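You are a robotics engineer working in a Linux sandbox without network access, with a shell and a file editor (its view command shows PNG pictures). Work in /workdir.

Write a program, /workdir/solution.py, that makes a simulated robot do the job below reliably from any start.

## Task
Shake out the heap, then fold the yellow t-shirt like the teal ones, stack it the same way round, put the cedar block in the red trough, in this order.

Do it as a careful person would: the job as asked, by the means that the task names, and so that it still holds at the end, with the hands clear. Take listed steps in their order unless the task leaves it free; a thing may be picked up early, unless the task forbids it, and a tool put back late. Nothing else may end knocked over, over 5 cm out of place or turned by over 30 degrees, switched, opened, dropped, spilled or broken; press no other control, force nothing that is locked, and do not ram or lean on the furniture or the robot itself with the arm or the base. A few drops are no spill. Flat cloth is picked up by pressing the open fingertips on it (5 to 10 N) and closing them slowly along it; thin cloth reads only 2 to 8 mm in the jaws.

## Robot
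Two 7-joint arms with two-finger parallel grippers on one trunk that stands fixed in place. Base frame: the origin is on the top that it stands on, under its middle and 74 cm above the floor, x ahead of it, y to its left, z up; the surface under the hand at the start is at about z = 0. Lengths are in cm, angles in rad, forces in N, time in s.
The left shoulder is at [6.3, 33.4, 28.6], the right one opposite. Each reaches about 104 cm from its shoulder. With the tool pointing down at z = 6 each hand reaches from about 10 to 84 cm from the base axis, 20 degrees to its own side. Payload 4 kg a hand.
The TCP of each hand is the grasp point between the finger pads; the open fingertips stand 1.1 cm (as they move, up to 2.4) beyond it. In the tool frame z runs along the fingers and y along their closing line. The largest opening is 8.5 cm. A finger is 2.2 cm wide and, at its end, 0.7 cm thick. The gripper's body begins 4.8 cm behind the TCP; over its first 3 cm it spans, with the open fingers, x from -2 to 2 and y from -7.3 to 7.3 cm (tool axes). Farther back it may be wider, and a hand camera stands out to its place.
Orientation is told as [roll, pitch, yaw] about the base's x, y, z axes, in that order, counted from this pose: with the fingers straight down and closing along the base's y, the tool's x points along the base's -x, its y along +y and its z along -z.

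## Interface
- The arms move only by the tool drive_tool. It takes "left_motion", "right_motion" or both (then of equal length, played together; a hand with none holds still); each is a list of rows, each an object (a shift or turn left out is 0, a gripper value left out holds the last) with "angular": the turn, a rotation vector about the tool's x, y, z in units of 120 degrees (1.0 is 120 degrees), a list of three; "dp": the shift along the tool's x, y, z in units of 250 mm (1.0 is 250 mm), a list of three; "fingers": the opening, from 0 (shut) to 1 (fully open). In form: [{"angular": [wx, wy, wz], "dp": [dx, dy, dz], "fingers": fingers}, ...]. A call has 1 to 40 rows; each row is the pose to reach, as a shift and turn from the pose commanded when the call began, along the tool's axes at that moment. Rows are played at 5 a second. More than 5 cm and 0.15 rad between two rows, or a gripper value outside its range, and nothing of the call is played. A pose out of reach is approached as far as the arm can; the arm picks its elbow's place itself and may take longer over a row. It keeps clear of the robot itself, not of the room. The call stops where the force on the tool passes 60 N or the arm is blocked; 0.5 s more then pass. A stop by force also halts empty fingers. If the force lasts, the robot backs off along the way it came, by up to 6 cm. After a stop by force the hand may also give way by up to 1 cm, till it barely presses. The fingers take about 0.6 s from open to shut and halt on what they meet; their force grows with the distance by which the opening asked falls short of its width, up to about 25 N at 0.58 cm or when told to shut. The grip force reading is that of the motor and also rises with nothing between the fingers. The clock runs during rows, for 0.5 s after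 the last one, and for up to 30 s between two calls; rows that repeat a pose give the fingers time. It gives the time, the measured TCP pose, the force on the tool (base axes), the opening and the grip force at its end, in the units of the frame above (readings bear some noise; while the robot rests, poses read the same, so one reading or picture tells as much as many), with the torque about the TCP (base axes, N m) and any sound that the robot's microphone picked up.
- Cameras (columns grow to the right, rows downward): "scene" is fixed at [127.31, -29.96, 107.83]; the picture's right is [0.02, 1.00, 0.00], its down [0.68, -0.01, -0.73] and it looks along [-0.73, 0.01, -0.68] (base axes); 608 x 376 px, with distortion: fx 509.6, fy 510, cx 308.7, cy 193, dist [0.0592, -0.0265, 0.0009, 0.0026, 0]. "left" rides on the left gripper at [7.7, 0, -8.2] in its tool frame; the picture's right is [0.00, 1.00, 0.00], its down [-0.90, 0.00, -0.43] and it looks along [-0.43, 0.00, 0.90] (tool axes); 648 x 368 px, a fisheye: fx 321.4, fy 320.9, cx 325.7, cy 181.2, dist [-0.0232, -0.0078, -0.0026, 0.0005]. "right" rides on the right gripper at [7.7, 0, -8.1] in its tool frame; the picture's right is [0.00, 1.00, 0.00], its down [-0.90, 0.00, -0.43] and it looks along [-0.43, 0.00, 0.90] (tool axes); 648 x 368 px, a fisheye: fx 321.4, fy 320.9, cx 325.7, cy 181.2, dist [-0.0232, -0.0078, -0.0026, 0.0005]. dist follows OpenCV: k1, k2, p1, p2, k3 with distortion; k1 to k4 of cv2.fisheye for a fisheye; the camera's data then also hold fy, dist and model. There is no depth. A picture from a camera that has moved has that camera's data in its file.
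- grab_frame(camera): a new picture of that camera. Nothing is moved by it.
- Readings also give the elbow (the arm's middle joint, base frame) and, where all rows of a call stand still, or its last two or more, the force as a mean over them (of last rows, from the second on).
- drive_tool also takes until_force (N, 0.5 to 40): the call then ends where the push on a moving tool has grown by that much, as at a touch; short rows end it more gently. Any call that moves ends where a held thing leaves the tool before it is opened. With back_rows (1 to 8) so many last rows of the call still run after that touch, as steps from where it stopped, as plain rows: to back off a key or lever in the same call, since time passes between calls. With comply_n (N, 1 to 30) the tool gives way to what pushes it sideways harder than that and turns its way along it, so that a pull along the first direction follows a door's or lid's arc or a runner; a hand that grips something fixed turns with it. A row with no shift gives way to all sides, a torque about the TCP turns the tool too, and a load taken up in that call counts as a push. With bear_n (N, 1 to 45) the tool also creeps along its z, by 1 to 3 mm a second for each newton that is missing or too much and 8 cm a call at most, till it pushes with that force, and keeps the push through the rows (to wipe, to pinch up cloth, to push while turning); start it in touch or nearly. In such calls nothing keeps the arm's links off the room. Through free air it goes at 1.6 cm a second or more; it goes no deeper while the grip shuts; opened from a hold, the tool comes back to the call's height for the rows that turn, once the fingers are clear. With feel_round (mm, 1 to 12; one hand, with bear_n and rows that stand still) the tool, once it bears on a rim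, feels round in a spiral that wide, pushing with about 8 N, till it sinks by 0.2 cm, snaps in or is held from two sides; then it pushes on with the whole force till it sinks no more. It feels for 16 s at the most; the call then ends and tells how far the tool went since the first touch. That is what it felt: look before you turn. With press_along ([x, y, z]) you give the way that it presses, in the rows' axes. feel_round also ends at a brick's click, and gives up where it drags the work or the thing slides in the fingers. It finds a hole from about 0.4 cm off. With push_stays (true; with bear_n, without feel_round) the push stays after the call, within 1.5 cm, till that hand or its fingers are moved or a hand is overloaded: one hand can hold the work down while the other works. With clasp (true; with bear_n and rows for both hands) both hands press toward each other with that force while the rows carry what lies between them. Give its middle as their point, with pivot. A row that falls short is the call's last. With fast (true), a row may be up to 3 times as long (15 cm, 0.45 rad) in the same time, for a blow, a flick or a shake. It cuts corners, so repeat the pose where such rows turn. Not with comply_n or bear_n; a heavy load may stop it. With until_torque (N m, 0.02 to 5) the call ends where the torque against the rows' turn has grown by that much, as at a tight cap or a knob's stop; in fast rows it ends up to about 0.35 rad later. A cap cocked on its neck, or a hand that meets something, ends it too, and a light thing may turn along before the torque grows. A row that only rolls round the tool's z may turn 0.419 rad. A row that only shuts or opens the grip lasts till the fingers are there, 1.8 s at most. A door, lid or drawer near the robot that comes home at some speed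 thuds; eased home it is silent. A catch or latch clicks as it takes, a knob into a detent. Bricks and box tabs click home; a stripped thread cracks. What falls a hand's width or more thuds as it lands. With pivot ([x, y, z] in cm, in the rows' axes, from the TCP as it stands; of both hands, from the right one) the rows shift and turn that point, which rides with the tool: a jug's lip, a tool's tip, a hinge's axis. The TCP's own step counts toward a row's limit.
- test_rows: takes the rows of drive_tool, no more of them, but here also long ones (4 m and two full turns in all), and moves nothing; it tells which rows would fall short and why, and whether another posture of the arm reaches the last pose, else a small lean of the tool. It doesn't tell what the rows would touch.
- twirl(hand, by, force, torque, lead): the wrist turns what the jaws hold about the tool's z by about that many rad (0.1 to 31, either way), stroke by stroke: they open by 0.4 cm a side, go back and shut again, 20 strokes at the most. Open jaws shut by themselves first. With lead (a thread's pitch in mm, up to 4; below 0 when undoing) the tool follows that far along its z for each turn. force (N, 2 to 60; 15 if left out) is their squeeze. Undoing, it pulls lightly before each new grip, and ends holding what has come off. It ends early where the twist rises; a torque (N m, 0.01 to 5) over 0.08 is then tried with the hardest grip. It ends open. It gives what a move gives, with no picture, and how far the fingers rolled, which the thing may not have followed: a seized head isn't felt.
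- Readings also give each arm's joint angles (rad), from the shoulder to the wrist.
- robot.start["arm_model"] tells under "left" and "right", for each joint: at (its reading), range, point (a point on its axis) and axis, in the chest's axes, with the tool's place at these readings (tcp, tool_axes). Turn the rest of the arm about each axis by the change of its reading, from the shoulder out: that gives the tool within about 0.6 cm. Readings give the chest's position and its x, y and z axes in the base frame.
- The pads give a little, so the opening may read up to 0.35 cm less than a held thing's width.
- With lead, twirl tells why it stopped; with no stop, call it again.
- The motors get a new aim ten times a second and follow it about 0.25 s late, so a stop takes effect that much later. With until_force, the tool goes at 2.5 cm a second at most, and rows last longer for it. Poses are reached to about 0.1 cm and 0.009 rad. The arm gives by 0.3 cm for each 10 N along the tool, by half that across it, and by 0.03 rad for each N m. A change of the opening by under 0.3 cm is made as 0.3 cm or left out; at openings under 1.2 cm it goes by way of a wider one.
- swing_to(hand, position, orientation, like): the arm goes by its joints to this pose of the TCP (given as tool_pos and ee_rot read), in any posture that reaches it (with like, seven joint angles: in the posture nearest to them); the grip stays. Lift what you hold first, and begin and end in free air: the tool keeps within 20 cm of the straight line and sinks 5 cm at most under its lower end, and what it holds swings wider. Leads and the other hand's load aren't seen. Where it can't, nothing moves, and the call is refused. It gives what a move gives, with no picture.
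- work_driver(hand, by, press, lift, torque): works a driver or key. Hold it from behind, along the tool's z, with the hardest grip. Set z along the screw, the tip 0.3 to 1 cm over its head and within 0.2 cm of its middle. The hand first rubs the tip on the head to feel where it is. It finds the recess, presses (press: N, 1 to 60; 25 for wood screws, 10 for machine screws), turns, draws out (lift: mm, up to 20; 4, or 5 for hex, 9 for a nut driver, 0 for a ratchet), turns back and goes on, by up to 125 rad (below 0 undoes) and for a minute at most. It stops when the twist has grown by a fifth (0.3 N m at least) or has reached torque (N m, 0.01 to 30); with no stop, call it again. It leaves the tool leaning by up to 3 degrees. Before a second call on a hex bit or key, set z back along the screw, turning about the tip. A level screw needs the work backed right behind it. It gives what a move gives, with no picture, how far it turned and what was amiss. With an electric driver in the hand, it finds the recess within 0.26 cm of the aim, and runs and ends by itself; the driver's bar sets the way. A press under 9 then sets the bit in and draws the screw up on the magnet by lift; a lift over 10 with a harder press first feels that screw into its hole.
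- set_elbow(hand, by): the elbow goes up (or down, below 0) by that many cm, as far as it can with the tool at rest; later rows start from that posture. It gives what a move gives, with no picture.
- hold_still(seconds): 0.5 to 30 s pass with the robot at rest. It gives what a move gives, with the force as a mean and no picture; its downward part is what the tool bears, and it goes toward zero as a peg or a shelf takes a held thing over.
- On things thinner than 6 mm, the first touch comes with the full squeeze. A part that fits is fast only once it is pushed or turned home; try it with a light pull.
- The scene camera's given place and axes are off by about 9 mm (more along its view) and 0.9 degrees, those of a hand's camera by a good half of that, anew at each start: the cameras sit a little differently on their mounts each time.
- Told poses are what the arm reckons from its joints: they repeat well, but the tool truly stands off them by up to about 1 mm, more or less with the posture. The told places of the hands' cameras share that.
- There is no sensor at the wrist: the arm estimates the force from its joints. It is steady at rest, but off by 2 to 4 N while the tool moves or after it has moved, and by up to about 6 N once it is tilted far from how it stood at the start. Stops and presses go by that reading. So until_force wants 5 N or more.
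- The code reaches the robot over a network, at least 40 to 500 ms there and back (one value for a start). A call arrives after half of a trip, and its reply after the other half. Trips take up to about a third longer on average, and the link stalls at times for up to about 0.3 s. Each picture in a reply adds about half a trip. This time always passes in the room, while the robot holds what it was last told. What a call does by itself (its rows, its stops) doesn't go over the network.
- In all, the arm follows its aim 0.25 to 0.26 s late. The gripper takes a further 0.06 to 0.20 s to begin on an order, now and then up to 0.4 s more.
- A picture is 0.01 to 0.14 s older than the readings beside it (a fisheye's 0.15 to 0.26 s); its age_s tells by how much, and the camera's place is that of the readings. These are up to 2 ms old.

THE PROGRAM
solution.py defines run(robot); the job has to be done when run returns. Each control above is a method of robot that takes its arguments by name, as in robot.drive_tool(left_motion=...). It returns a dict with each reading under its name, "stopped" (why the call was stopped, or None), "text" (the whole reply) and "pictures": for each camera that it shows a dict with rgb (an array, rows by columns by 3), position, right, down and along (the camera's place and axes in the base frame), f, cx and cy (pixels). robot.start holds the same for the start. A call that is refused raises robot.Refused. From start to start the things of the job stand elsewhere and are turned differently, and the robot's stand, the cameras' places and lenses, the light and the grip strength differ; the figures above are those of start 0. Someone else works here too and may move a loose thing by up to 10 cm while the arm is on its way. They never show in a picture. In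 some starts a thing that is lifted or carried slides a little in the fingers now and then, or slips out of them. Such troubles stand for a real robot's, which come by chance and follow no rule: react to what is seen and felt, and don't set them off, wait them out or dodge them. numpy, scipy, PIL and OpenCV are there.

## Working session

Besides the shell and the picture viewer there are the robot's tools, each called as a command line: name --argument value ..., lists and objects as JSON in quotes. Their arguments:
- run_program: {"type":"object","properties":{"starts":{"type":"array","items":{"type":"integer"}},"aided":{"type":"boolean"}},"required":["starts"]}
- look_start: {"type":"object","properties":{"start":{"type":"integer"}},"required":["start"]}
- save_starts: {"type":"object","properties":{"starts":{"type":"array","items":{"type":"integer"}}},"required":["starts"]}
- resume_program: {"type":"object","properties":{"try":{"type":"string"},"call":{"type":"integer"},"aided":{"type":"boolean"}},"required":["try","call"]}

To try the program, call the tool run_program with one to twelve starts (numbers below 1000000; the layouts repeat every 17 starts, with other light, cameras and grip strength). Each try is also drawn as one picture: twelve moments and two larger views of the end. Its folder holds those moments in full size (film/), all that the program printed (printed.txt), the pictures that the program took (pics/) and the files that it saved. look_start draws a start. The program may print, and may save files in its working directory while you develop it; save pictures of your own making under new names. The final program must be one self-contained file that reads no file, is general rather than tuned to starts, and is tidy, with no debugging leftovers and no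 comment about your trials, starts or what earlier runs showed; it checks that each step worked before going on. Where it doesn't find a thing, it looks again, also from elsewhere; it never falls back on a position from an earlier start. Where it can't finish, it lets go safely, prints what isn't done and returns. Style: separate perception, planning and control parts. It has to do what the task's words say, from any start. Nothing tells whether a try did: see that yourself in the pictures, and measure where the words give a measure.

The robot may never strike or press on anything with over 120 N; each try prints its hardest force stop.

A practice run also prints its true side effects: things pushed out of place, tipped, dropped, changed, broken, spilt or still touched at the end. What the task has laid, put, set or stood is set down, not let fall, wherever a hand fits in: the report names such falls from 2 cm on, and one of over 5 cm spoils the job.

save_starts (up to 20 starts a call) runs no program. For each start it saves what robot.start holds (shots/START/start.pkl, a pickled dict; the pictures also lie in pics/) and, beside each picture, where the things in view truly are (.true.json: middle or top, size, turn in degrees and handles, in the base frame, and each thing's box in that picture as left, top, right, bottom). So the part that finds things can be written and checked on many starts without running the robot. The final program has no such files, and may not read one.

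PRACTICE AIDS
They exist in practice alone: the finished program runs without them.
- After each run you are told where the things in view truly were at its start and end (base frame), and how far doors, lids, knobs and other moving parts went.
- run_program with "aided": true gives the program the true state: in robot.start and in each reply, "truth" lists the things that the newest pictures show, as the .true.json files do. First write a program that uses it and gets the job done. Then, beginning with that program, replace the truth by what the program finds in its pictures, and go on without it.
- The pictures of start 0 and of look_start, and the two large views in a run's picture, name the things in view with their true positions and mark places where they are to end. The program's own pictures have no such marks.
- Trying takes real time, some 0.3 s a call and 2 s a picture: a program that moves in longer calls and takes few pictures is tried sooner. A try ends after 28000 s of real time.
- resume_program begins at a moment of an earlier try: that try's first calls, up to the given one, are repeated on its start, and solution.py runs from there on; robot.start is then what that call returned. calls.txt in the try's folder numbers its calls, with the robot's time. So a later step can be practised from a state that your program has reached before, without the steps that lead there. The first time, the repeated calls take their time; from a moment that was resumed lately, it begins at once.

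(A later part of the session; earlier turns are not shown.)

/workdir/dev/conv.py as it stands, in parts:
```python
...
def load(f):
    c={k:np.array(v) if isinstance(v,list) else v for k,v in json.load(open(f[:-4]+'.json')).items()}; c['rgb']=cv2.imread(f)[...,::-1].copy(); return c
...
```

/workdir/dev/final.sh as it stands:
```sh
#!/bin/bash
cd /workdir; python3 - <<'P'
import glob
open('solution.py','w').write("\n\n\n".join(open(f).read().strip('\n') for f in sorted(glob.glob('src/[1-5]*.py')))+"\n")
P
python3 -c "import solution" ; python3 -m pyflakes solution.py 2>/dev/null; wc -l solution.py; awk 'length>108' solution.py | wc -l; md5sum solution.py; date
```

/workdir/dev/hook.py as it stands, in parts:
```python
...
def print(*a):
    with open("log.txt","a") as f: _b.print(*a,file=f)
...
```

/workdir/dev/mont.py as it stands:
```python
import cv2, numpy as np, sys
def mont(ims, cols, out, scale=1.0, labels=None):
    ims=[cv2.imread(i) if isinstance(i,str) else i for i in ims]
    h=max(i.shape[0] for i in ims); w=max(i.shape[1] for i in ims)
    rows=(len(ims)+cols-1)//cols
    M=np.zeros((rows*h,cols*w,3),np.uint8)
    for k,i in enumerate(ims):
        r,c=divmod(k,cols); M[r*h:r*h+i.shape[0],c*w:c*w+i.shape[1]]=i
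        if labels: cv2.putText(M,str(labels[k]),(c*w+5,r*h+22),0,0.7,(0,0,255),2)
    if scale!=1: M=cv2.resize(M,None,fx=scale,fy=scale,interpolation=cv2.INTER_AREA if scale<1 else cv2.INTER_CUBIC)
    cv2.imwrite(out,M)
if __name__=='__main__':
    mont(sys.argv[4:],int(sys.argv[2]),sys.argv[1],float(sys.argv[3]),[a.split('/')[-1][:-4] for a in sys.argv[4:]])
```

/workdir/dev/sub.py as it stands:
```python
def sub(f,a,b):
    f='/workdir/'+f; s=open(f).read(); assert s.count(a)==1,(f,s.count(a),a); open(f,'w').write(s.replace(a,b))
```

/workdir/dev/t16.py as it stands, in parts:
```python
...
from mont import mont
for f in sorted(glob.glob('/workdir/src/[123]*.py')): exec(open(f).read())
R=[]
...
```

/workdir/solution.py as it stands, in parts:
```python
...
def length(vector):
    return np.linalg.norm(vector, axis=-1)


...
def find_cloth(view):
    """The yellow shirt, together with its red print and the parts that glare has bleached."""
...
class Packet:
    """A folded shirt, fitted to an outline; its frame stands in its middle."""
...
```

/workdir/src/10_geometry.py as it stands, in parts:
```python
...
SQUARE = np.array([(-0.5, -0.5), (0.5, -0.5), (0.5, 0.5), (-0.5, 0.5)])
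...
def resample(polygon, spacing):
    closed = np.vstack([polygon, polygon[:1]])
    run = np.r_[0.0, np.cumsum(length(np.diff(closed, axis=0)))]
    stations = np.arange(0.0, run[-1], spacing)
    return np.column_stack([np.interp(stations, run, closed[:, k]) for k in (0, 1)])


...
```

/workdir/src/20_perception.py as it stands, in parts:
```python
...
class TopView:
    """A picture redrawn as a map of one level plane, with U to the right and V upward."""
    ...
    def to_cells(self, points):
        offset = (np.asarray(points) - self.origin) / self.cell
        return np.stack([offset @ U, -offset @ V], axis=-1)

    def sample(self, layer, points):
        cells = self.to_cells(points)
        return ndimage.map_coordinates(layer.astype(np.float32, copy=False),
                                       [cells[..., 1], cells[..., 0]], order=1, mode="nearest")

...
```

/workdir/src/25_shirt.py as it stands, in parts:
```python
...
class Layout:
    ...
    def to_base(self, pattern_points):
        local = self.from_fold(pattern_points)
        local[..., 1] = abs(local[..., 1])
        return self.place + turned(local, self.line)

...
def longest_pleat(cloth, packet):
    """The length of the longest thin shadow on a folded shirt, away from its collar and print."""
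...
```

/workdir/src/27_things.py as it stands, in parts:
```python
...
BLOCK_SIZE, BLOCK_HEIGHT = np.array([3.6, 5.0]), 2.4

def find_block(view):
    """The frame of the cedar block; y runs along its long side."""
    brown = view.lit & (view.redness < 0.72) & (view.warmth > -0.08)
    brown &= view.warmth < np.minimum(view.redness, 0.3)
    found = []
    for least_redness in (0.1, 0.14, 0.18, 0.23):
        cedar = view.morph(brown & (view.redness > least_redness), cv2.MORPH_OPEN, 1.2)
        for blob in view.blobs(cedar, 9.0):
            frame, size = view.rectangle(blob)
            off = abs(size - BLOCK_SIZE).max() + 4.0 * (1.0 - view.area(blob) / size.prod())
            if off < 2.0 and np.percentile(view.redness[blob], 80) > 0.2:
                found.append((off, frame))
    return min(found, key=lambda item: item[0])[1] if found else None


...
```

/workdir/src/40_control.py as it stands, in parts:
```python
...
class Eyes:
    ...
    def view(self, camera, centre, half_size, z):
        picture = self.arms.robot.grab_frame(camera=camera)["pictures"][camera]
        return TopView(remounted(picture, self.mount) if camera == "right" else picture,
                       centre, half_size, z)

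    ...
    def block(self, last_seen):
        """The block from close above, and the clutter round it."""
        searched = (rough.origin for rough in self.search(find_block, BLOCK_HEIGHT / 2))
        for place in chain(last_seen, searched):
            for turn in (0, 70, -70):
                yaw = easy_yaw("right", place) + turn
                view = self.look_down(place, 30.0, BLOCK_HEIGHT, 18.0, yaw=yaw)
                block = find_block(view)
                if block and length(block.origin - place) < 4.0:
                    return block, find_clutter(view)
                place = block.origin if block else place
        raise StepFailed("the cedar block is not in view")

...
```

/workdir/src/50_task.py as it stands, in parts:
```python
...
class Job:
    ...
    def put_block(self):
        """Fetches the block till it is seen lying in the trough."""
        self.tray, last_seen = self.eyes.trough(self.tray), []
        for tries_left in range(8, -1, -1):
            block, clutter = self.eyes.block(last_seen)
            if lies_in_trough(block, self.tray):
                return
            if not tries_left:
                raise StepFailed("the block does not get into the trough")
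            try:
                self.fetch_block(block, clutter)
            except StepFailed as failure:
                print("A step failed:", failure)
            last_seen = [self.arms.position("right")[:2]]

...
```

View /workdir/dev/m0.png

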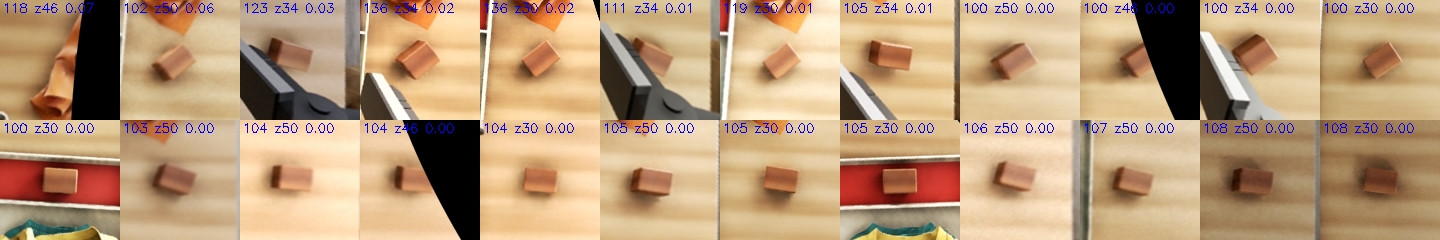

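```bash
cd /workdir; cat > dev/t17.py <<'P'
import sys,pickle,glob,os; sys.path.insert(0,'/workdir/dev')
from mont import mont
for f in sorted(glob.glob('/workdir/src/[123]*.py')): exec(open(f).read())
R=[]
for f in sorted(glob.glob('runs/024_start134/s*_x.pkl')):
    cam=pickle.load(open(f,'rb'))['cam']; z=round(cam['position'][2])
    v=TopView(cam,cam['position'][:2],18.,BLOCK_HEIGHT); b=find_block(v); o=v.rgb.copy(); lab=''
    if b:
        orange = v.lit & (v.redness > 0.17) & (v.warmth > 0.32)
        ring=resample(b.to_base(SQUARE*(BLOCK_SIZE+3.0)),0.5)
        lab=f' o{v.sample(orange,ring).mean():.2f} r{v.sample(v.lit&(v.redness>.14)&(v.warmth>.1),ring).mean():.2f}'
        cv2.polylines(o,[v.to_cells(b.to_base(SQUARE*BLOCK_SIZE)).astype(np.int32)],True,(0,0,255),1)
    o=np.ascontiguousarray(o[...,::-1]); cv2.putText(o,f[-16:-12]+f' z{z}'+lab,(2,12),0,.42,(255,0,0),1); R.append(o); print(f,np.round(cam['position'],1),b and b.origin)
mont(R,5,'dev/m0.png')
P
python3 dev/t17.py
```

```text
runs/024_start134/s040_right_x.pkl [ 44.2 -37.5  34.6] None
runs/024_start134/s041_right_x.pkl [ 66.2 -47.9  30.6] None
runs/024_start134/s042_right_x.pkl [ 66.3 -47.9  30.5] None
runs/024_start134/s043_right_x.pkl [ 66.1 -47.9  30.5] [ 71.36497498 -40.82048798]
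runs/024_start134/s044_right_x.pkl [38.3 -4.4 50.6] None
runs/024_start134/s045_right_x.pkl [ 45.2 -45.4  50.5] [ 48.38312149 -62.32919312]
runs/024_start134/s046_right_x.pkl [ 48.4 -62.7  30.6] [ 48.43165207 -62.93587112]
runs/024_start134/s047_right_x.pkl [ 46.7 -70.6  15.2] [ 48.46072006 -63.18761444]
runs/024_start134/s048_right_x.pkl [ 44.  -37.5  30.5] [ 44.0724411  -37.42541122]
```

View /workdir/dev/m0.png

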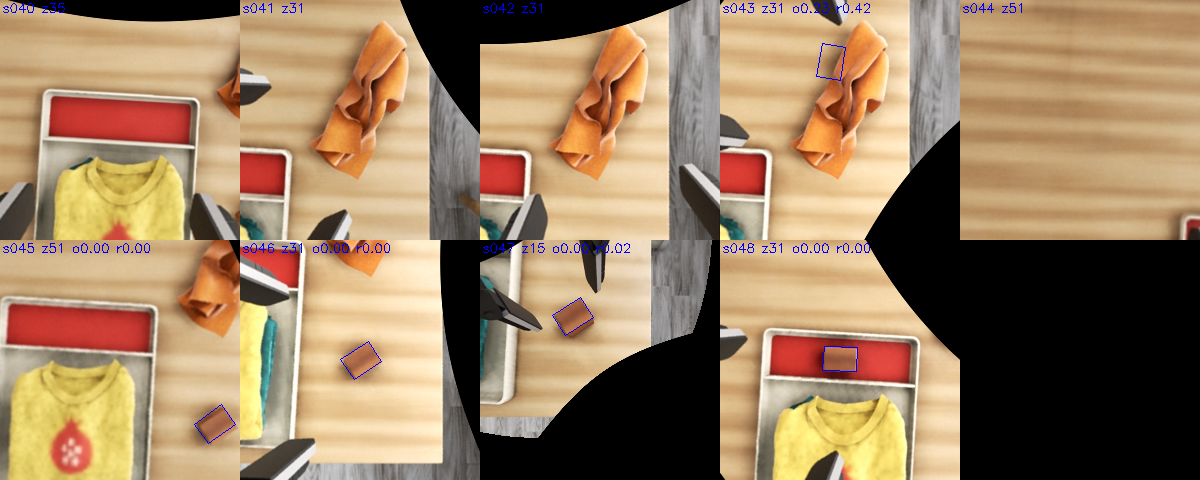

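```bash
cd /workdir; cat > dev/t18.py <<'P'
import sys,pickle,glob,os; sys.path.insert(0,'/workdir/dev')
from mont import mont
for f in sorted(glob.glob('/workdir/src/[123]*.py')): exec(open(f).read())
R=[]
for f in sorted(glob.glob('runs/0[12]*/s*.pkl')):
    if not any(t in f for t in ('_x','block','trough','search')): continue
    cam=pickle.load(open(f,'rb'))['cam']
    if cam['model']!='fisheye': continue
    z=cam['position'][2]
    v=TopView(cam,cam['position'][:2],18. if z<36 else 38.,BLOCK_HEIGHT if z<36 else 1.2)
    b=find_block(v)
    if not b: continue
    inner=b.to_base(np.mgrid[-1.2:1.3:.3,-1.8:1.9:.3].reshape(2,-1).T)
    ring=resample(b.to_base(SQUARE*(BLOCK_SIZE+3.0)),0.5)
    red=np.median(v.sample(v.redness,inner)); con=abs(red-np.median(v.sample(v.redness,ring))); w_=np.median(v.sample(v.warmth,inner))
    w=TopView(cam,b.origin,9.,BLOCK_HEIGHT); o=np.ascontiguousarray(w.rgb[...,::-1]); cv2.putText(o,f.split('start')[1].split('/')[0]+f' z{z:.0f}',(2,12),0,.42,(255,0,0),1); cv2.putText(o,f'{red:.2f} {con:.2f} {w_:.2f}',(2,114),0,.4,(255,0,0),1)
    R.append((red,o,con))
R.sort(key=lambda r:r[0]); print(len(R),np.round([r[0] for r in R[:30]],2),np.round(sorted(r[2] for r in R)[:30],2)); mont([r[1] for r in R[:24]],12,'dev/m0.png')
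P
python3 dev/t18.py
```

```text
241 [0.15 0.18 0.19 0.2  0.2  0.21 0.22 0.23 0.24 0.26 0.26 0.27 0.28 0.28
 0.28 0.28 0.28 0.29 0.29 0.29 0.29 0.29 0.29 0.29 0.29 0.29 0.3  0.3
 0.3  0.3 ] [0.01 0.01 0.02 0.03 0.05 0.05 0.05 0.05 0.08 0.08 0.09 0.1  0.12 0.14
 0.15 0.15 0.16 0.16 0.17 0.17 0.19 0.2  0.2  0.21 0.22 0.22 0.22 0.23
 0.23 0.23]
```

View /workdir/dev/m0.png

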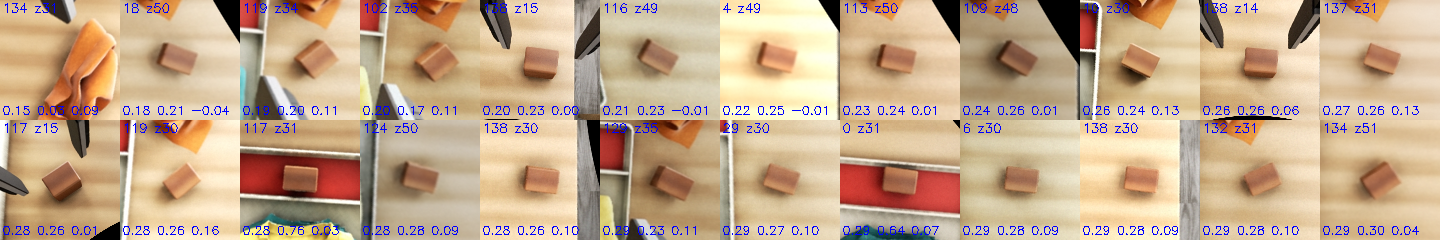

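```bash
cd /workdir; python3 - <<'P'
s=open('dev/t18.py').read()
s=s.replace("con=abs(red-np.median(v.sample(v.redness,ring)))","con=np.percentile(abs(red-v.sample(v.redness,ring)),50); g=np.median(v.sample(ndimage.maximum_filter(ndimage.gaussian_gradient_magnitude(v.redness,1.5),7),resample(b.to_base(SQUARE*BLOCK_SIZE),.3)))/v.cell")
s=s.replace("{w_:.2f}","{g:.2f}").replace("R.append((red,o,con))","R.append((con,o,g))")
open('dev/t18.py','w').write(s)
P
python3 dev/t18.py
```

```text
241 [0.15 0.17 0.2  0.21 0.23 0.23 0.23 0.24 0.24 0.25 0.25 0.26 0.26 0.26
 0.26 0.26 0.26 0.26 0.26 0.27 0.27 0.27 0.27 0.27 0.27 0.27 0.28 0.28
 0.28 0.28] [0.14 0.14 0.19 0.21 0.26 0.27 0.27 0.28 0.29 0.29 0.29 0.29 0.3  0.3
 0.3  0.3  0.3  0.3  0.31 0.31 0.31 0.31 0.31 0.31 0.31 0.31 0.31 0.31
 0.32 0.32]
```

View /workdir/dev/m0.png

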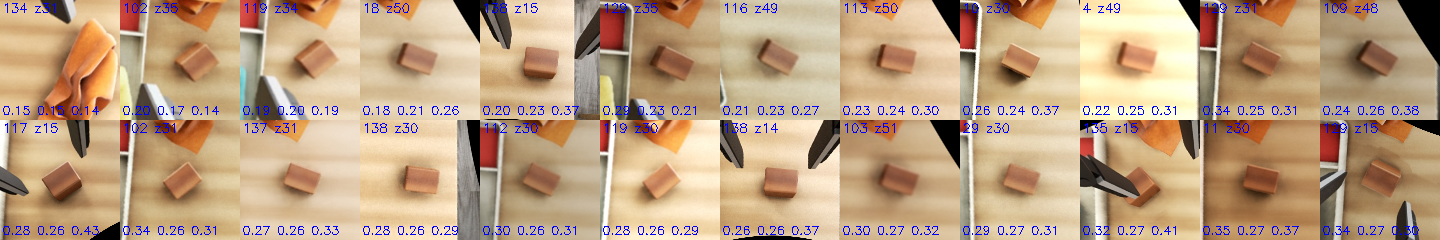

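```bash
cd /workdir; python3 - <<'P'
import sys; sys.path.insert(0,'dev')
from sub import sub
sub('src/27_things.py','''def find_block(view):
    """The frame of the cedar block; y runs along its long side."""''','''def find_block(view, share=0.2):
    """The cedar block's frame (y along its long side), if this share of it is plainly reddish."""''')
sub('src/27_things.py','np.percentile(view.redness[blob], 80) > 0.2','np.mean(view.redness[blob] > 0.2) > share')
sub('src/40_control.py','block = find_block(view)\n','block = find_block(view, share=0.5)\n')
P
cat > dev/t19.py <<'P'
import sys,pickle,glob,os
for f in sorted(glob.glob('/workdir/src/[123]*.py')): exec(open(f).read())
n=0
for f in sorted(glob.glob('runs/0[12]*/s*.pkl')):
    if not any(t in f for t in ('_x','block','trough','search')): continue
    cam=pickle.load(open(f,'rb'))['cam']
    if cam['model']!='fisheye' or abs(cam['position'][2]-30)>1.6: continue
    v=TopView(cam,cam['position'][:2],18.,BLOCK_HEIGHT); a,b,c=find_block(v),find_block(v,.5),find_block(v,.7)
    n+=bool(a)
    if a and (not c or length(a.origin-c.origin)>.1): print(f,a.origin,b and b.origin,c and c.origin)
print(n)
for f in ('runs/025_start137/s023_right_stack.pkl','runs/025_start137/s024_right_stack.pkl','runs/025_start138/'+sorted(x for x in os.listdir('runs/025_start138') if 'stack' in x)[-1]):
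    c=find_cloth(TopView(pickle.load(open(f,'rb'))['cam'],(34,-49),26.,5.6)); print(f,longest_pleat(c,Packet(c.edge,V)))
P
python3 dev/t19.py; dev/final.sh; diff solution.py dev/final_v2.py
```

```text
runs/024_start134/s043_right_x.pkl [ 71.36497498 -40.82048798] None None
147
runs/025_start137/s023_right_stack.pkl 6.794238567352295
runs/025_start137/s024_right_stack.pkl 7.051199436187744
runs/025_start138/s025_right_stack.pkl 3.045886754989624
1480 solution.py
0
d8fcd2308ae888ab0271c7de9319d515  solution.py
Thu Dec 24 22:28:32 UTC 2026
414,424d413
< def longest_pleat(cloth, packet):
<     """The length of the longest thin shadow on a folded shirt, away from its collar and print."""
<     view = cloth.view
<     shade = np.log(view.rgb[..., :2].mean(axis=2) + 4.0)
<     groove = ndimage.gaussian_laplace(shade, 0.25 / view.cell) > 0.35 * view.cell ** 2
<     groove &= view.morph(cloth.mask, cv2.MORPH_ERODE, 3.0)
<     groove &= ~view.morph(cloth.printed, cv2.MORPH_DILATE, 1.4)
<     groove &= length(view.xy - packet.frame.to_base((0.0, packet.size[1] / 2))) > 7.0
<     return max((view.rectangle(blob)[1][1] for blob in view.blobs(groove, 0.2)), default=0.0)
< 
< 
457,458c446,447
< def find_block(view, share=0.2):
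<     """The cedar block's frame (y along its long side), if this share of it is plainly reddish."""
---
> def find_block(view):
>     """The frame of the cedar block; y runs along its long side."""
467c456
<             if off < 2.0 and np.mean(view.redness[blob] > 0.2) > share:
---
>             if off < 2.0 and np.percentile(view.redness[blob], 80) > 0.2:
864,869d852
< def stack_fault(cloth, packet, pile):
<     """The worst fault of the stacked shirt: its shape, its place on the pile, or a pleat on top."""
<     return max(untidiness(cloth, packet, pile), misplacement(packet, pile),
<                0.2 * (longest_pleat(cloth, packet) - 5.3))
< 
< 
1148c1131
<                 block = find_block(view, share=0.5)
---
>                 block = find_block(view)
1412c1395
<         """The stacked shirt, if one of two looks shows it neat, smooth and flush with the pile."""
---
>         """The stacked shirt, if one of two looks shows it neat and flush with the pile."""
1418c1401
<             if packet and stack_fault(cloth, packet, pile) <= allowance:
---
>             if packet and max(untidiness(cloth, packet, pile), misplacement(packet, pile)) <= allowance:
```

run_program --starts '[141,142,143,144,145,146,147,148,149,150,151,152]' --aided false

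```text
start 141: the program ran to its end; ended at 403 s after 132 calls; force stops 0; side effects: none; picture: runs/026_start141/film.png
truly, at the start (base frame, cm): yellow t-shirt middle [9.9, -18.3, 3.0], its own corners (two of the hem, then the upper outer ends) [[12.6, -13.1, 0.2], [17.9, -17.0, 0.2], [15.9, -23.7, 0.2], [6.3, -18.2, 0.1]], the middle of its top edge [13.7, -21.8, 3.8], 21% lying open; cedar block middle [48.4, -62.6, 1.2], turned 120.0 degrees; red trough top [45.6, -39.9, 0.4], turned -47.0 degrees; folded teal t-shirt middle [33.8, -51.2, 3.4], turned -46.0 degrees; folded teal t-shirt middle [33.9, -50.5, 1.4], turned -49.0 degrees; drawer tray middle [36.7, -48.0, 0.9], turned -47.0 degrees; orange napkin middle [69.7, -45.9, 1.8], its own corners [[69.0, -43.9, 0.1], [78.8, -40.4, 0.1], [62.8, -51.3, 4.0], [59.1, -54.5, 0.1]], 22% lying open
truly, at the end (base frame, cm): yellow t-shirt middle [32.7, -52.2, 5.7], its own corners (two of the hem, then the upper outer ends) [[36.2, -44.8, 5.2], [40.2, -51.4, 5.3], [33.7, -51.0, 5.0], [31.4, -50.8, 5.0]], the middle of its top edge [41.3, -45.4, 4.6], 30% lying open; cedar block middle [45.6, -39.9, 1.6], turned -138.0 degrees; red trough top [45.6, -39.8, 0.4], turned -47.0 degrees; folded teal t-shirt middle [33.8, -51.2, 3.4], turned -46.0 degrees; drawer tray middle [36.7, -48.0, 0.9], turned -47.0 degrees; folded teal t-shirt middle [33.9, -50.5, 1.4], turned -49.0 degrees; orange napkin middle [69.7, -45.9, 1.8], its own corners [[69.0, -43.9, 0.1], [78.8, -40.4, 0.1], [62.8, -51.3, 4.0], [59.1, -54.5, 0.1]], 22% lying open

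start 142: the program ran to its end; ended at 576 s after 195 calls; force stops 0; side effects: none; picture: runs/026_start142/film.png
truly, at the start (base frame, cm): yellow t-shirt middle [11.1, -18.0, 3.5], its own corners (two of the hem, then the upper outer ends) [[15.8, -10.2, 1.5], [9.0, -15.2, 0.2], [1.0, -17.8, 0.1], [20.2, -21.5, 0.4]], the middle of its top edge [7.9, -26.9, 0.4], 22% lying open; cedar block middle [52.7, -61.9, 1.2], turned 128.0 degrees; red trough top [45.0, -35.8, 0.4], turned -41.0 degrees; folded teal t-shirt middle [34.5, -48.4, 3.4], turned -40.0 degrees; folded teal t-shirt middle [34.4, -47.5, 1.4], turned -42.0 degrees; drawer tray middle [37.1, -44.9, 0.9], turned -41.0 degrees; orange napkin middle [69.7, -45.9, 1.8], its own corners [[69.0, -43.9, 0.1], [78.8, -40.4, 0.1], [62.8, -51.3, 4.0], [59.1, -54.5, 0.1]], 22% lying open
truly, at the end (base frame, cm): yellow t-shirt middle [34.6, -49.3, 5.6], its own corners (two of the hem, then the upper outer ends) [[36.0, -41.4, 5.2], [41.1, -46.2, 5.4], [34.3, -49.4, 5.0], [33.8, -50.8, 5.9]], the middle of its top edge [41.8, -41.7, 4.6], 30% lying open; cedar block middle [45.0, -35.8, 1.6], turned 139.0 degrees; red trough top [45.0, -35.8, 0.4], turned -41.0 degrees; folded teal t-shirt middle [34.5, -48.4, 3.4], turned -40.0 degrees; drawer tray middle [37.1, -44.9, 0.9], turned -41.0 degrees; folded teal t-shirt middle [34.4, -47.5, 1.4], turned -42.0 degrees; orange napkin middle [69.7, -45.9, 1.8], its own corners [[69.0, -43.9, 0.1], [78.8, -40.4, 0.1], [62.8, -51.3, 4.0], [59.1, -54.5, 0.1]], 22% lying open

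start 143: the program ran to its end; ended at 816 s after 284 calls; force stops 0; side effects: none; picture: runs/026_start143/film.png
truly, at the start (base frame, cm): yellow t-shirt middle [11.1, -18.0, 3.5], its own corners (two of the hem, then the upper outer ends) [[15.8, -10.2, 1.5], [9.0, -15.2, 0.2], [1.0, -17.8, 0.1], [20.2, -21.5, 0.4]], the middle of its top edge [7.9, -26.9, 0.4], 22% lying open; cedar block middle [56.2, -59.7, 1.2], turned 103.0 degrees; red trough top [45.3, -37.7, 0.4], turned -47.0 degrees; folded teal t-shirt middle [33.5, -49.0, 3.4], turned -46.0 degrees; folded teal t-shirt middle [33.5, -48.3, 1.4], turned -49.0 degrees; drawer tray middle [36.4, -45.8, 0.9], turned -47.0 degrees; creased napkin middle [81.8, 16.8, 14.0], its own corners [[101.6, 16.4, 14.0], [83.7, 35.4, 14.0], [64.0, 17.6, 14.2], [81.8, -1.3, 14.0]], 100% lying open; ironing board middle [74.3, 24.7, -30.1], turned 135.0 degrees
truly, at the end (base frame, cm): yellow t-shirt middle [33.1, -49.5, 5.6], its own corners (two of the hem, then the upper outer ends) [[37.0, -41.9, 5.7], [39.9, -46.0, 5.2], [35.7, -50.3, 5.4], [35.8, -51.3, 6.5]], the middle of its top edge [40.4, -42.3, 4.6], 29% lying open; cedar block middle [45.5, -37.6, 1.6], turned 133.0 degrees; red trough top [45.3, -37.7, 0.4], turned -47.0 degrees; folded teal t-shirt middle [33.5, -49.0, 3.4], turned -46.0 degrees; drawer tray middle [36.4, -45.8, 0.9], turned -47.0 degrees; folded teal t-shirt middle [33.5, -48.3, 1.4], turned -49.0 degrees; orange napkin middle [69.7, -45.9, 1.8], its own corners [[69.0, -43.9, 0.1], [78.8, -40.4, 0.1], [62.8, -51.3, 4.0], [59.1, -54.5, 0.1]], 22% lying open

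start 144: the program ran to its end; ended at 414 s after 142 calls; force stops 0; side effects: none; picture: runs/026_start144/film.png
truly, at the start (base frame, cm): yellow t-shirt middle [11.1, -18.0, 3.5], its own corners (two of the hem, then the upper outer ends) [[15.8, -10.2, 1.5], [9.0, -15.2, 0.2], [1.0, -17.8, 0.1], [20.2, -21.5, 0.4]], the middle of its top edge [7.9, -26.9, 0.4], 22% lying open; cedar block middle [48.7, -59.4, 1.2], turned 110.0 degrees; red trough top [45.5, -36.9, 0.4], turned -42.0 degrees; folded teal t-shirt middle [34.8, -49.3, 3.4], turned -41.0 degrees; folded teal t-shirt middle [34.7, -48.5, 1.4], turned -43.0 degrees; drawer tray middle [37.4, -45.9, 0.9], turned -42.0 degrees; creased napkin middle [81.8, 16.8, 14.0], its own corners [[101.6, 16.4, 14.0], [83.7, 35.4, 14.0], [64.0, 17.6, 14.2], [81.8, -1.3, 14.0]], 100% lying open; ironing board middle [74.3, 24.7, -30.1], turned 135.0 degrees
truly, at the end (base frame, cm): yellow t-shirt middle [34.3, -50.4, 5.6], its own corners (two of the hem, then the upper outer ends) [[34.6, -42.1, 5.4], [41.8, -46.5, 5.0], [32.1, -48.8, 5.1], [32.4, -51.4, 5.5]], the middle of its top edge [41.1, -42.0, 4.6], 29% lying open; cedar block middle [45.3, -37.0, 1.6], turned -132.0 degrees; red trough top [45.5, -36.9, 0.4], turned -42.0 degrees; folded teal t-shirt middle [34.8, -49.3, 3.4], turned -41.0 degrees; drawer tray middle [37.4, -45.9, 0.9], turned -42.0 degrees; folded teal t-shirt middle [34.7, -48.5, 1.4], turned -43.0 degrees; orange napkin middle [69.7, -45.9, 1.8], its own corners [[69.0, -43.9, 0.1], [78.8, -40.4, 0.1], [62.8, -51.3, 4.0], [59.1, -54.5, 0.1]], 22% lying open

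start 145: the program ran to its end; ended at 417 s after 144 calls; force stops 0; side effects: none; picture: runs/026_start145/film.png
truly, at the start (base frame, cm): yellow t-shirt middle [9.9, -18.3, 3.0], its own corners (two of the hem, then the upper outer ends) [[12.6, -13.1, 0.2], [17.9, -17.0, 0.2], [15.9, -23.7, 0.2], [6.3, -18.2, 0.1]], the middle of its top edge [13.7, -21.8, 3.8], 21% lying open; cedar block middle [51.1, -63.8, 1.2], turned 111.0 degrees; red trough top [47.0, -36.4, 0.4], turned -44.0 degrees; folded teal t-shirt middle [35.9, -48.5, 3.4], turned -43.0 degrees; folded teal t-shirt middle [36.0, -47.7, 1.4], turned -45.0 degrees; drawer tray middle [38.6, -45.2, 0.9], turned -44.0 degrees; orange napkin middle [69.7, -45.9, 1.8], its own corners [[69.0, -43.9, 0.1], [78.8, -40.4, 0.1], [62.8, -51.3, 4.0], [59.1, -54.5, 0.1]], 22% lying open
truly, at the end (base frame, cm): yellow t-shirt middle [34.9, -49.4, 5.5], its own corners (two of the hem, then the upper outer ends) [[38.0, -42.2, 5.1], [43.2, -46.8, 5.5], [32.7, -51.7, 5.0], [39.7, -48.8, 6.1]], the middle of its top edge [42.8, -41.7, 4.6], 29% lying open; cedar block middle [47.0, -36.4, 1.6], turned 136.0 degrees; red trough top [47.0, -36.4, 0.4], turned -44.0 degrees; folded teal t-shirt middle [35.9, -48.5, 3.4], turned -43.0 degrees; drawer tray middle [38.6, -45.2, 0.9], turned -44.0 degrees; folded teal t-shirt middle [36.0, -47.7, 1.4], turned -45.0 degrees; orange napkin middle [69.7, -45.9, 1.8], its own corners [[69.0, -43.9, 0.1], [78.8, -40.4, 0.1], [62.8, -51.3, 4.0], [59.1, -54.5, 0.1]], 22% lying open

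start 146: the program ran to its end; ended at 661 s after 224 calls; force stops 0; side effects: none; picture: runs/026_start146/film.png
truly, at the start (base frame, cm): yellow t-shirt middle [11.1, -18.0, 3.5], its own corners (two of the hem, then the upper outer ends) [[15.8, -10.2, 1.5], [9.0, -15.2, 0.2], [1.0, -17.8, 0.1], [20.2, -21.5, 0.4]], the middle of its top edge [7.9, -26.9, 0.4], 22% lying open; cedar block middle [53.1, -55.7, 1.2], turned 109.0 degrees; red trough top [44.4, -38.7, 0.4], turned -49.0 degrees; folded teal t-shirt middle [32.3, -49.8, 3.4], turned -47.0 degrees; folded teal t-shirt middle [32.4, -49.1, 1.4], turned -50.0 degrees; drawer tray middle [35.3, -46.7, 0.9], turned -49.0 degrees; orange napkin middle [69.7, -45.9, 1.8], its own corners [[69.0, -43.9, 0.1], [78.8, -40.4, 0.1], [62.8, -51.3, 4.0], [59.1, -54.5, 0.1]], 22% lying open
truly, at the end (base frame, cm): yellow t-shirt middle [31.7, -51.1, 5.6], its own corners (two of the hem, then the upper outer ends) [[35.7, -43.6, 5.2], [38.8, -49.1, 5.6], [31.5, -56.4, 5.4], [31.4, -52.6, 5.6]], the middle of its top edge [40.2, -44.4, 4.6], 28% lying open; cedar block middle [44.2, -38.8, 1.6], turned 132.0 degrees; red trough top [44.4, -38.7, 0.4], turned -49.0 degrees; folded teal t-shirt middle [32.3, -49.8, 3.4], turned -47.0 degrees; drawer tray middle [35.3, -46.7, 0.9], turned -49.0 degrees; folded teal t-shirt middle [32.4, -49.1, 1.4], turned -50.0 degrees; orange napkin middle [69.7, -45.9, 1.8], its own corners [[69.0, -43.9, 0.1], [78.8, -40.4, 0.1], [62.8, -51.3, 4.0], [59.1, -54.5, 0.1]], 22% lying open

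start 147: the program ran to its end; ended at 573 s after 194 calls; force stops 0; side effects: none; picture: runs/026_start147/film.png
truly, at the start (base frame, cm): yellow t-shirt middle [11.1, -18.0, 3.5], its own corners (two of the hem, then the upper outer ends) [[15.8, -10.2, 1.5], [9.0, -15.2, 0.2], [1.0, -17.8, 0.1], [20.2, -21.5, 0.4]], the middle of its top edge [7.9, -26.9, 0.4], 22% lying open; cedar block middle [55.2, -58.7, 1.2], turned 122.0 degrees; red trough top [46.6, -37.5, 0.4], turned -45.0 degrees; folded teal t-shirt middle [35.2, -49.3, 3.4], turned -44.0 degrees; folded teal t-shirt middle [35.2, -48.5, 1.4], turned -47.0 degrees; drawer tray middle [37.9, -46.0, 0.9], turned -45.0 degrees; orange napkin middle [69.7, -45.9, 1.8], its own corners [[69.0, -43.9, 0.1], [78.8, -40.4, 0.1], [62.8, -51.3, 4.0], [59.1, -54.5, 0.1]], 22% lying open
truly, at the end (base frame, cm): yellow t-shirt middle [34.6, -49.9, 5.7], its own corners (two of the hem, then the upper outer ends) [[38.3, -43.6, 5.2], [41.9, -49.1, 5.8], [33.1, -52.5, 5.0], [29.5, -45.6, 5.5]], the middle of its top edge [42.0, -42.0, 4.6], 27% lying open; cedar block middle [46.6, -37.4, 1.6], turned 135.0 degrees; red trough top [46.6, -37.5, 0.4], turned -45.0 degrees; folded teal t-shirt middle [35.2, -49.3, 3.4], turned -44.0 degrees; drawer tray middle [37.9, -46.0, 0.9], turned -45.0 degrees; folded teal t-shirt middle [35.2, -48.5, 1.4], turned -47.0 degrees; orange napkin middle [69.7, -45.9, 1.8], its own corners [[69.0, -43.9, 0.1], [78.8, -40.4, 0.1], [62.8, -51.3, 4.0], [59.1, -54.5, 0.1]], 22% lying open

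start 148: the program ran to its end; ended at 1096 s after 378 calls; force stops 0; side effects: none; picture: runs/026_start148/film.png
truly, at the start (base frame, cm): yellow t-shirt middle [11.1, -18.0, 3.5], its own corners (two of the hem, then the upper outer ends) [[15.8, -10.2, 1.5], [9.0, -15.2, 0.2], [1.0, -17.8, 0.1], [20.2, -21.5, 0.4]], the middle of its top edge [7.9, -26.9, 0.4], 22% lying open; cedar block middle [51.8, -61.4, 1.2], turned 117.0 degrees; red trough top [45.1, -40.0, 0.4], turned -44.0 degrees; folded teal t-shirt middle [34.0, -52.1, 3.4], turned -43.0 degrees; folded teal t-shirt middle [34.1, -51.3, 1.4], turned -45.0 degrees; drawer tray middle [36.7, -48.7, 0.9], turned -44.0 degrees
truly, at the end (base frame, cm): yellow t-shirt middle [33.6, -53.0, 5.7], its own corners (two of the hem, then the upper outer ends) [[35.9, -47.4, 5.4], [39.4, -51.5, 5.4], [35.2, -49.3, 5.0], [34.8, -53.8, 5.5]], the middle of its top edge [40.0, -45.5, 4.6], 27% lying open; cedar block middle [45.1, -40.0, 1.6], turned 136.0 degrees; red trough top [45.1, -40.0, 0.4], turned -44.0 degrees; folded teal t-shirt middle [34.0, -52.1, 3.4], turned -43.0 degrees; drawer tray middle [36.7, -48.7, 0.9], turned -44.0 degrees; folded teal t-shirt middle [34.1, -51.3, 1.4], turned -45.0 degrees; orange napkin middle [69.7, -45.9, 1.8], its own corners [[69.0, -43.9, 0.1], [78.8, -40.4, 0.1], [62.8, -51.3, 4.0], [59.1, -54.5, 0.1]], 22% lying open
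A step failed: the shirt does not lie neatly on the pile
A step failed: the cloth is not in the fingers

start 149: the program ran to its end; ended at 1030 s after 345 calls; force stops 0; side effects: none; picture: runs/026_start149/film.png
truly, at the start (base frame, cm): yellow t-shirt middle [11.1, -18.0, 3.5], its own corners (two of the hem, then the upper outer ends) [[15.8, -10.2, 1.5], [9.0, -15.2, 0.2], [1.0, -17.8, 0.1], [20.2, -21.5, 0.4]], the middle of its top edge [7.9, -26.9, 0.4], 22% lying open; cedar block middle [56.6, -59.7, 1.2], turned 158.0 degrees; red trough top [45.8, -37.5, 0.4], turned -46.0 degrees; folded teal t-shirt middle [34.4, -49.2, 3.4], turned -44.0 degrees; folded teal t-shirt middle [34.4, -48.4, 1.4], turned -47.0 degrees; drawer tray middle [37.2, -46.0, 0.9], turned -46.0 degrees; orange napkin middle [69.7, -45.9, 1.8], its own corners [[69.0, -43.9, 0.1], [78.8, -40.4, 0.1], [62.8, -51.3, 4.0], [59.1, -54.5, 0.1]], 22% lying open
truly, at the end (base frame, cm): yellow t-shirt middle [34.0, -50.5, 5.7], its own corners (two of the hem, then the upper outer ends) [[35.0, -41.3, 5.7], [42.4, -48.8, 5.3], [34.7, -56.5, 5.5], [28.3, -47.5, 5.4]], the middle of its top edge [41.7, -42.9, 4.6], 30% lying open; cedar block middle [45.7, -37.7, 1.6], turned -47.0 degrees; red trough top [45.8, -37.5, 0.4], turned -46.0 degrees; folded teal t-shirt middle [34.3, -49.2, 3.4], turned -44.0 degrees; drawer tray middle [37.2, -46.0, 0.9], turned -46.0 degrees; folded teal t-shirt middle [34.4, -48.4, 1.4], turned -47.0 degrees; orange napkin middle [69.7, -45.9, 1.8], its own corners [[69.0, -43.9, 0.1], [78.8, -40.4, 0.1], [62.8, -51.3, 4.0], [59.1, -54.5, 0.1]], 22% lying open
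A step failed: the shirt does not lie neatly on the pile

start 150: the program ran to its end; ended at 1761 s after 621 calls; force stops 0; side effects: none; picture: runs/026_start150/film.png
truly, at the start (base frame, cm): yellow t-shirt middle [11.1, -18.0, 3.5], its own corners (two of the hem, then the upper outer ends) [[15.8, -10.2, 1.5], [9.0, -15.2, 0.2], [1.0, -17.8, 0.1], [20.2, -21.5, 0.4]], the middle of its top edge [7.9, -26.9, 0.4], 22% lying open; cedar block middle [48.8, -63.1, 1.2], turned 107.0 degrees; red trough top [43.0, -32.6, 0.4], turned -32.0 degrees; folded teal t-shirt middle [34.6, -46.7, 3.4], turned -31.0 degrees; folded teal t-shirt middle [34.2, -45.7, 1.4], turned -34.0 degrees; drawer tray middle [36.6, -42.9, 0.9], turned -32.0 degrees; orange napkin middle [69.7, -45.9, 1.8], its own corners [[69.0, -43.9, 0.1], [78.8, -40.4, 0.1], [62.8, -51.3, 4.0], [59.1, -54.5, 0.1]], 22% lying open
truly, at the end (base frame, cm): yellow t-shirt middle [33.6, -47.1, 5.7], its own corners (two of the hem, then the upper outer ends) [[33.2, -39.5, 5.3], [39.8, -43.8, 5.4], [39.3, -44.3, 5.4], [30.5, -46.2, 5.5]], the middle of its top edge [38.2, -38.0, 4.6], 28% lying open; cedar block middle [43.0, -32.6, 1.6], turned 148.0 degrees; red trough top [43.0, -32.6, 0.4], turned -32.0 degrees; folded teal t-shirt middle [34.6, -46.7, 3.4], turned -31.0 degrees; folded teal t-shirt middle [34.2, -45.7, 1.4], turned -34.0 degrees; drawer tray middle [36.6, -42.9, 0.9], turned -32.0 degrees; orange napkin middle [69.7, -45.9, 1.8], its own corners [[69.0, -43.9, 0.1], [78.8, -40.4, 0.1], [62.8, -51.3, 4.0], [59.1, -54.5, 0.1]], 22% lying open
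A step failed: the fold is not neat
A step failed: the fold is not neat
A step failed: the shirt does not lie neatly on the pile

start 151: the program ran to its end; ended at 583 s after 191 calls; force stops 0; side effects: none; picture: runs/026_start151/film.png
truly, at the start (base frame, cm): yellow t-shirt middle [11.1, -18.0, 3.5], its own corners (two of the hem, then the upper outer ends) [[15.8, -10.2, 1.5], [9.0, -15.2, 0.2], [1.0, -17.8, 0.1], [20.2, -21.5, 0.4]], the middle of its top edge [7.9, -26.9, 0.4], 22% lying open; cedar block middle [48.5, -63.0, 1.2], turned 169.0 degrees; red trough top [44.3, -37.3, 0.4], turned -48.0 degrees; folded teal t-shirt middle [32.3, -48.4, 3.4], turned -47.0 degrees; folded teal t-shirt middle [32.3, -47.7, 1.4], turned -50.0 degrees; drawer tray middle [35.2, -45.3, 0.9], turned -48.0 degrees; orange napkin middle [69.7, -45.9, 1.8], its own corners [[69.0, -43.9, 0.1], [78.8, -40.4, 0.1], [62.8, -51.3, 4.0], [59.1, -54.5, 0.1]], 22% lying open
truly, at the end (base frame, cm): yellow t-shirt middle [31.5, -48.6, 5.5], its own corners (two of the hem, then the upper outer ends) [[34.4, -42.0, 5.2], [37.9, -47.4, 5.6], [35.7, -53.1, 5.3], [33.3, -46.8, 5.2]], the middle of its top edge [39.5, -42.1, 4.6], 29% lying open; cedar block middle [44.4, -37.3, 1.6], turned -49.0 degrees; red trough top [44.3, -37.3, 0.4], turned -48.0 degrees; folded teal t-shirt middle [32.3, -48.4, 3.4], turned -47.0 degrees; drawer tray middle [35.2, -45.3, 0.9], turned -48.0 degrees; folded teal t-shirt middle [32.3, -47.7, 1.4], turned -50.0 degrees; orange napkin middle [69.7, -45.9, 1.8], its own corners [[69.0, -43.9, 0.1], [78.8, -40.4, 0.1], [62.8, -51.3, 4.0], [59.1, -54.5, 0.1]], 22% lying open

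start 152: the program ran to its end; ended at 477 s after 155 calls; force stops 0; side effects: none; picture: runs/026_start152/film.png
truly, at the start (base frame, cm): yellow t-shirt middle [9.9, -18.3, 3.0], its own corners (two of the hem, then the upper outer ends) [[12.6, -13.1, 0.2], [17.9, -17.0, 0.2], [15.9, -23.7, 0.2], [6.3, -18.2, 0.1]], the middle of its top edge [13.7, -21.8, 3.8], 21% lying open; cedar block middle [55.8, -59.3, 1.2], turned 170.0 degrees; red trough top [42.7, -38.4, 0.4], turned -44.0 degrees; folded teal t-shirt middle [31.5, -50.5, 3.4], turned -43.0 degrees; folded teal t-shirt middle [31.6, -49.7, 1.4], turned -45.0 degrees; drawer tray middle [34.2, -47.1, 0.9], turned -44.0 degrees
truly, at the end (base frame, cm): yellow t-shirt middle [29.9, -51.3, 5.6], its own corners (two of the hem, then the upper outer ends) [[33.4, -44.8, 5.4], [37.1, -51.9, 5.3], [29.1, -47.7, 5.4], [23.9, -47.5, 5.7]], the middle of its top edge [38.4, -44.5, 4.6], 29% lying open; cedar block middle [42.3, -38.8, 1.6], turned -44.0 degrees; red trough top [42.7, -38.4, 0.4], turned -44.0 degrees; folded teal t-shirt middle [31.5, -50.5, 3.4], turned -43.0 degrees; drawer tray middle [34.3, -47.1, 0.9], turned -44.0 degrees; folded teal t-shirt middle [31.6, -49.7, 1.4], turned -45.0 degrees; orange napkin middle [69.7, -45.9, 1.8], its own corners [[69.0, -43.9, 0.1], [78.8, -40.4, 0.1], [62.8, -51.3, 4.0], [59.1, -54.5, 0.1]], 22% lying open
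```

```bash
cd /workdir; cp solution.py dev/final_v3.py; python3 dev/conv.py runs/026*; WIN=59,-10,14,14 Z=5.6 python3 dev/o.py 6 1.3 $(for d in runs/026*; do ls $d/*_stack.pkl | tail -1; done)
```

```text
141: (5) T17[17.9,19.5] S18[18.0,19.5]!0.0 o0.4 r1.7 p[0.8,-1.3] m-1.3[0.0,-0.1] 0.7d S19[18.5,20.1]!0.0 o0.6 r1.7 p[0.6,-1.4] m-1.3[0.0,-0.2] 0.5d | o0.6 r1.7 p[0.6,-1.4] m-1.3[0.0,-0.2] 0.5d box[19.5,20.3]
142: (10) T22[18.0,20.2] S23[17.9,18.9] S24[18.7,19.6] | o0.7 r1.2 p[-0.4,0.3] m-0.4[0.4,0.4] 2.8d box[20.0,20.1]
143: (18) T30[17.3,19.6] S31[17.0,19.0] S32[17.7,19.6] | o0.3 r1.1 p[0.0,-0.3] m-1.1[-0.2,0.3] 1.6d box[18.2,20.1]
144: (6) T18[17.7,19.7] S19[17.6,18.8] S20[17.9,19.7] | o0.5 r1.3 p[0.1,-0.6] m-0.8[0.2,0.2] 3.6d box[19.1,20.5]
145: (5) T17[18.0,20.2] T18[17.1,19.9] S19[16.9,19.4] S20[17.6,20.0] | o0.3 r1.0 p[-0.3,-0.8] m-1.2[-0.5,-0.2] -0.7d box[18.2,20.5]
146: (12) T24[17.4,19.8] S25[17.4,19.2] S26[17.6,19.7] | o0.4 r0.7 p[0.2,-0.4] m-1.2[0.4,-0.2] -0.9d box[18.3,20.1]
147: (10) T22[16.3,20.0] S23[16.2,18.5]!0.2 o0.4 r1.2 p[-1.0,0.5] m-0.6[0.0,0.4] 1.5d S24[16.7,19.4] | o0.4 r1.2 p[-0.8,0.2] m-0.7[0.0,0.5] 2.8d box[17.3,19.7]
148: (12) T24[16.5,19.6] S25[16.1,18.4]!0.2 o0.6 r1.7 p[-0.2,-0.3] m0.3[0.4,0.4] 5.6d S26[16.6,19.4]!0.1 o0.6 r1.8 p[-0.2,-0.7] m0.2[0.5,0.7] 5.7d S27[16.7,19.4]!0.1 o0.7 r1.8 p[-0.1,-0.7] m0.1[0.4,0.7] 5.9d (11) T41[16.1,20.5] S42[16.0,19.4]!0.3 o0.6 r1.2 p[-0.5,0.9] m-0.2[0.1,-0.1] 4.2d S43[16.6,20.1] | o0.6 r1.1 p[-0.5,0.6] m-0.4[0.2,-0.0] 3.7d box[17.1,21.3]
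149: (10) T22[18.2,18.9]!0.1 o0.4 r1.1 p[1.5,-0.4] T23[17.7,18.9] S24[17.8,17.4]!1.2 o0.7 r0.9 p[1.5,-0.2] m-0.4[-0.2,-0.1] -0.6d S25[17.9,17.5]!1.1 o0.7 r0.9 p[1.5,-0.2] m-0.3[-0.2,-0.1] -0.7d (10) T38[17.6,20.0] S39[18.0,18.9] S40[18.4,19.8] | o0.5 r1.0 p[0.6,0.4] m-0.4[0.4,0.1] 4.0d box[19.3,20.4]
150: (11) T23[19.2,20.4]!0.7 o0.3 r1.2 p[-0.1,-0.3] T24[19.2,20.4]!0.7 o0.3 r1.4 p[-0.1,-0.4] (7) T33[18.7,20.8]!0.3 o0.4 r0.9 p[-0.2,-0.2] T34[18.7,20.8]!0.2 o0.4 r0.9 p[-0.2,-0.2] (9) T45[17.3,19.3] S46[16.8,19.3] S47[17.4,19.8] S48[17.6,19.8] (14) T65[16.1,20.1] S66[16.0,19.4]!0.5 o0.6 r1.0 p[-0.9,0.3] m-0.1[-0.5,-0.1] 1.5d S67[16.5,20.2]!-0.0 o0.5 r0.9 p[-0.9,0.2] m0.0[-0.7,0.0] 3.0d | o0.5 r0.9 p[-0.9,0.2] m0.0[-0.7,0.0] 3.0d box[17.4,21.0]
151: (8) T20[17.5,20.3] T21[17.2,20.2] T22[17.0,20.2] S23[17.1,19.7] S24[17.6,20.2] | o0.3 r0.7 p[-0.0,0.1] m-1.0[-0.5,0.3] -1.1d box[18.0,20.9]
152: (7) T19[17.3,20.9] S20[16.9,19.6] S21[17.5,20.6] | o0.9 r0.9 p[0.7,-0.5] m-0.7[-0.6,-0.3] -2.1d box[18.8,21.4]
```

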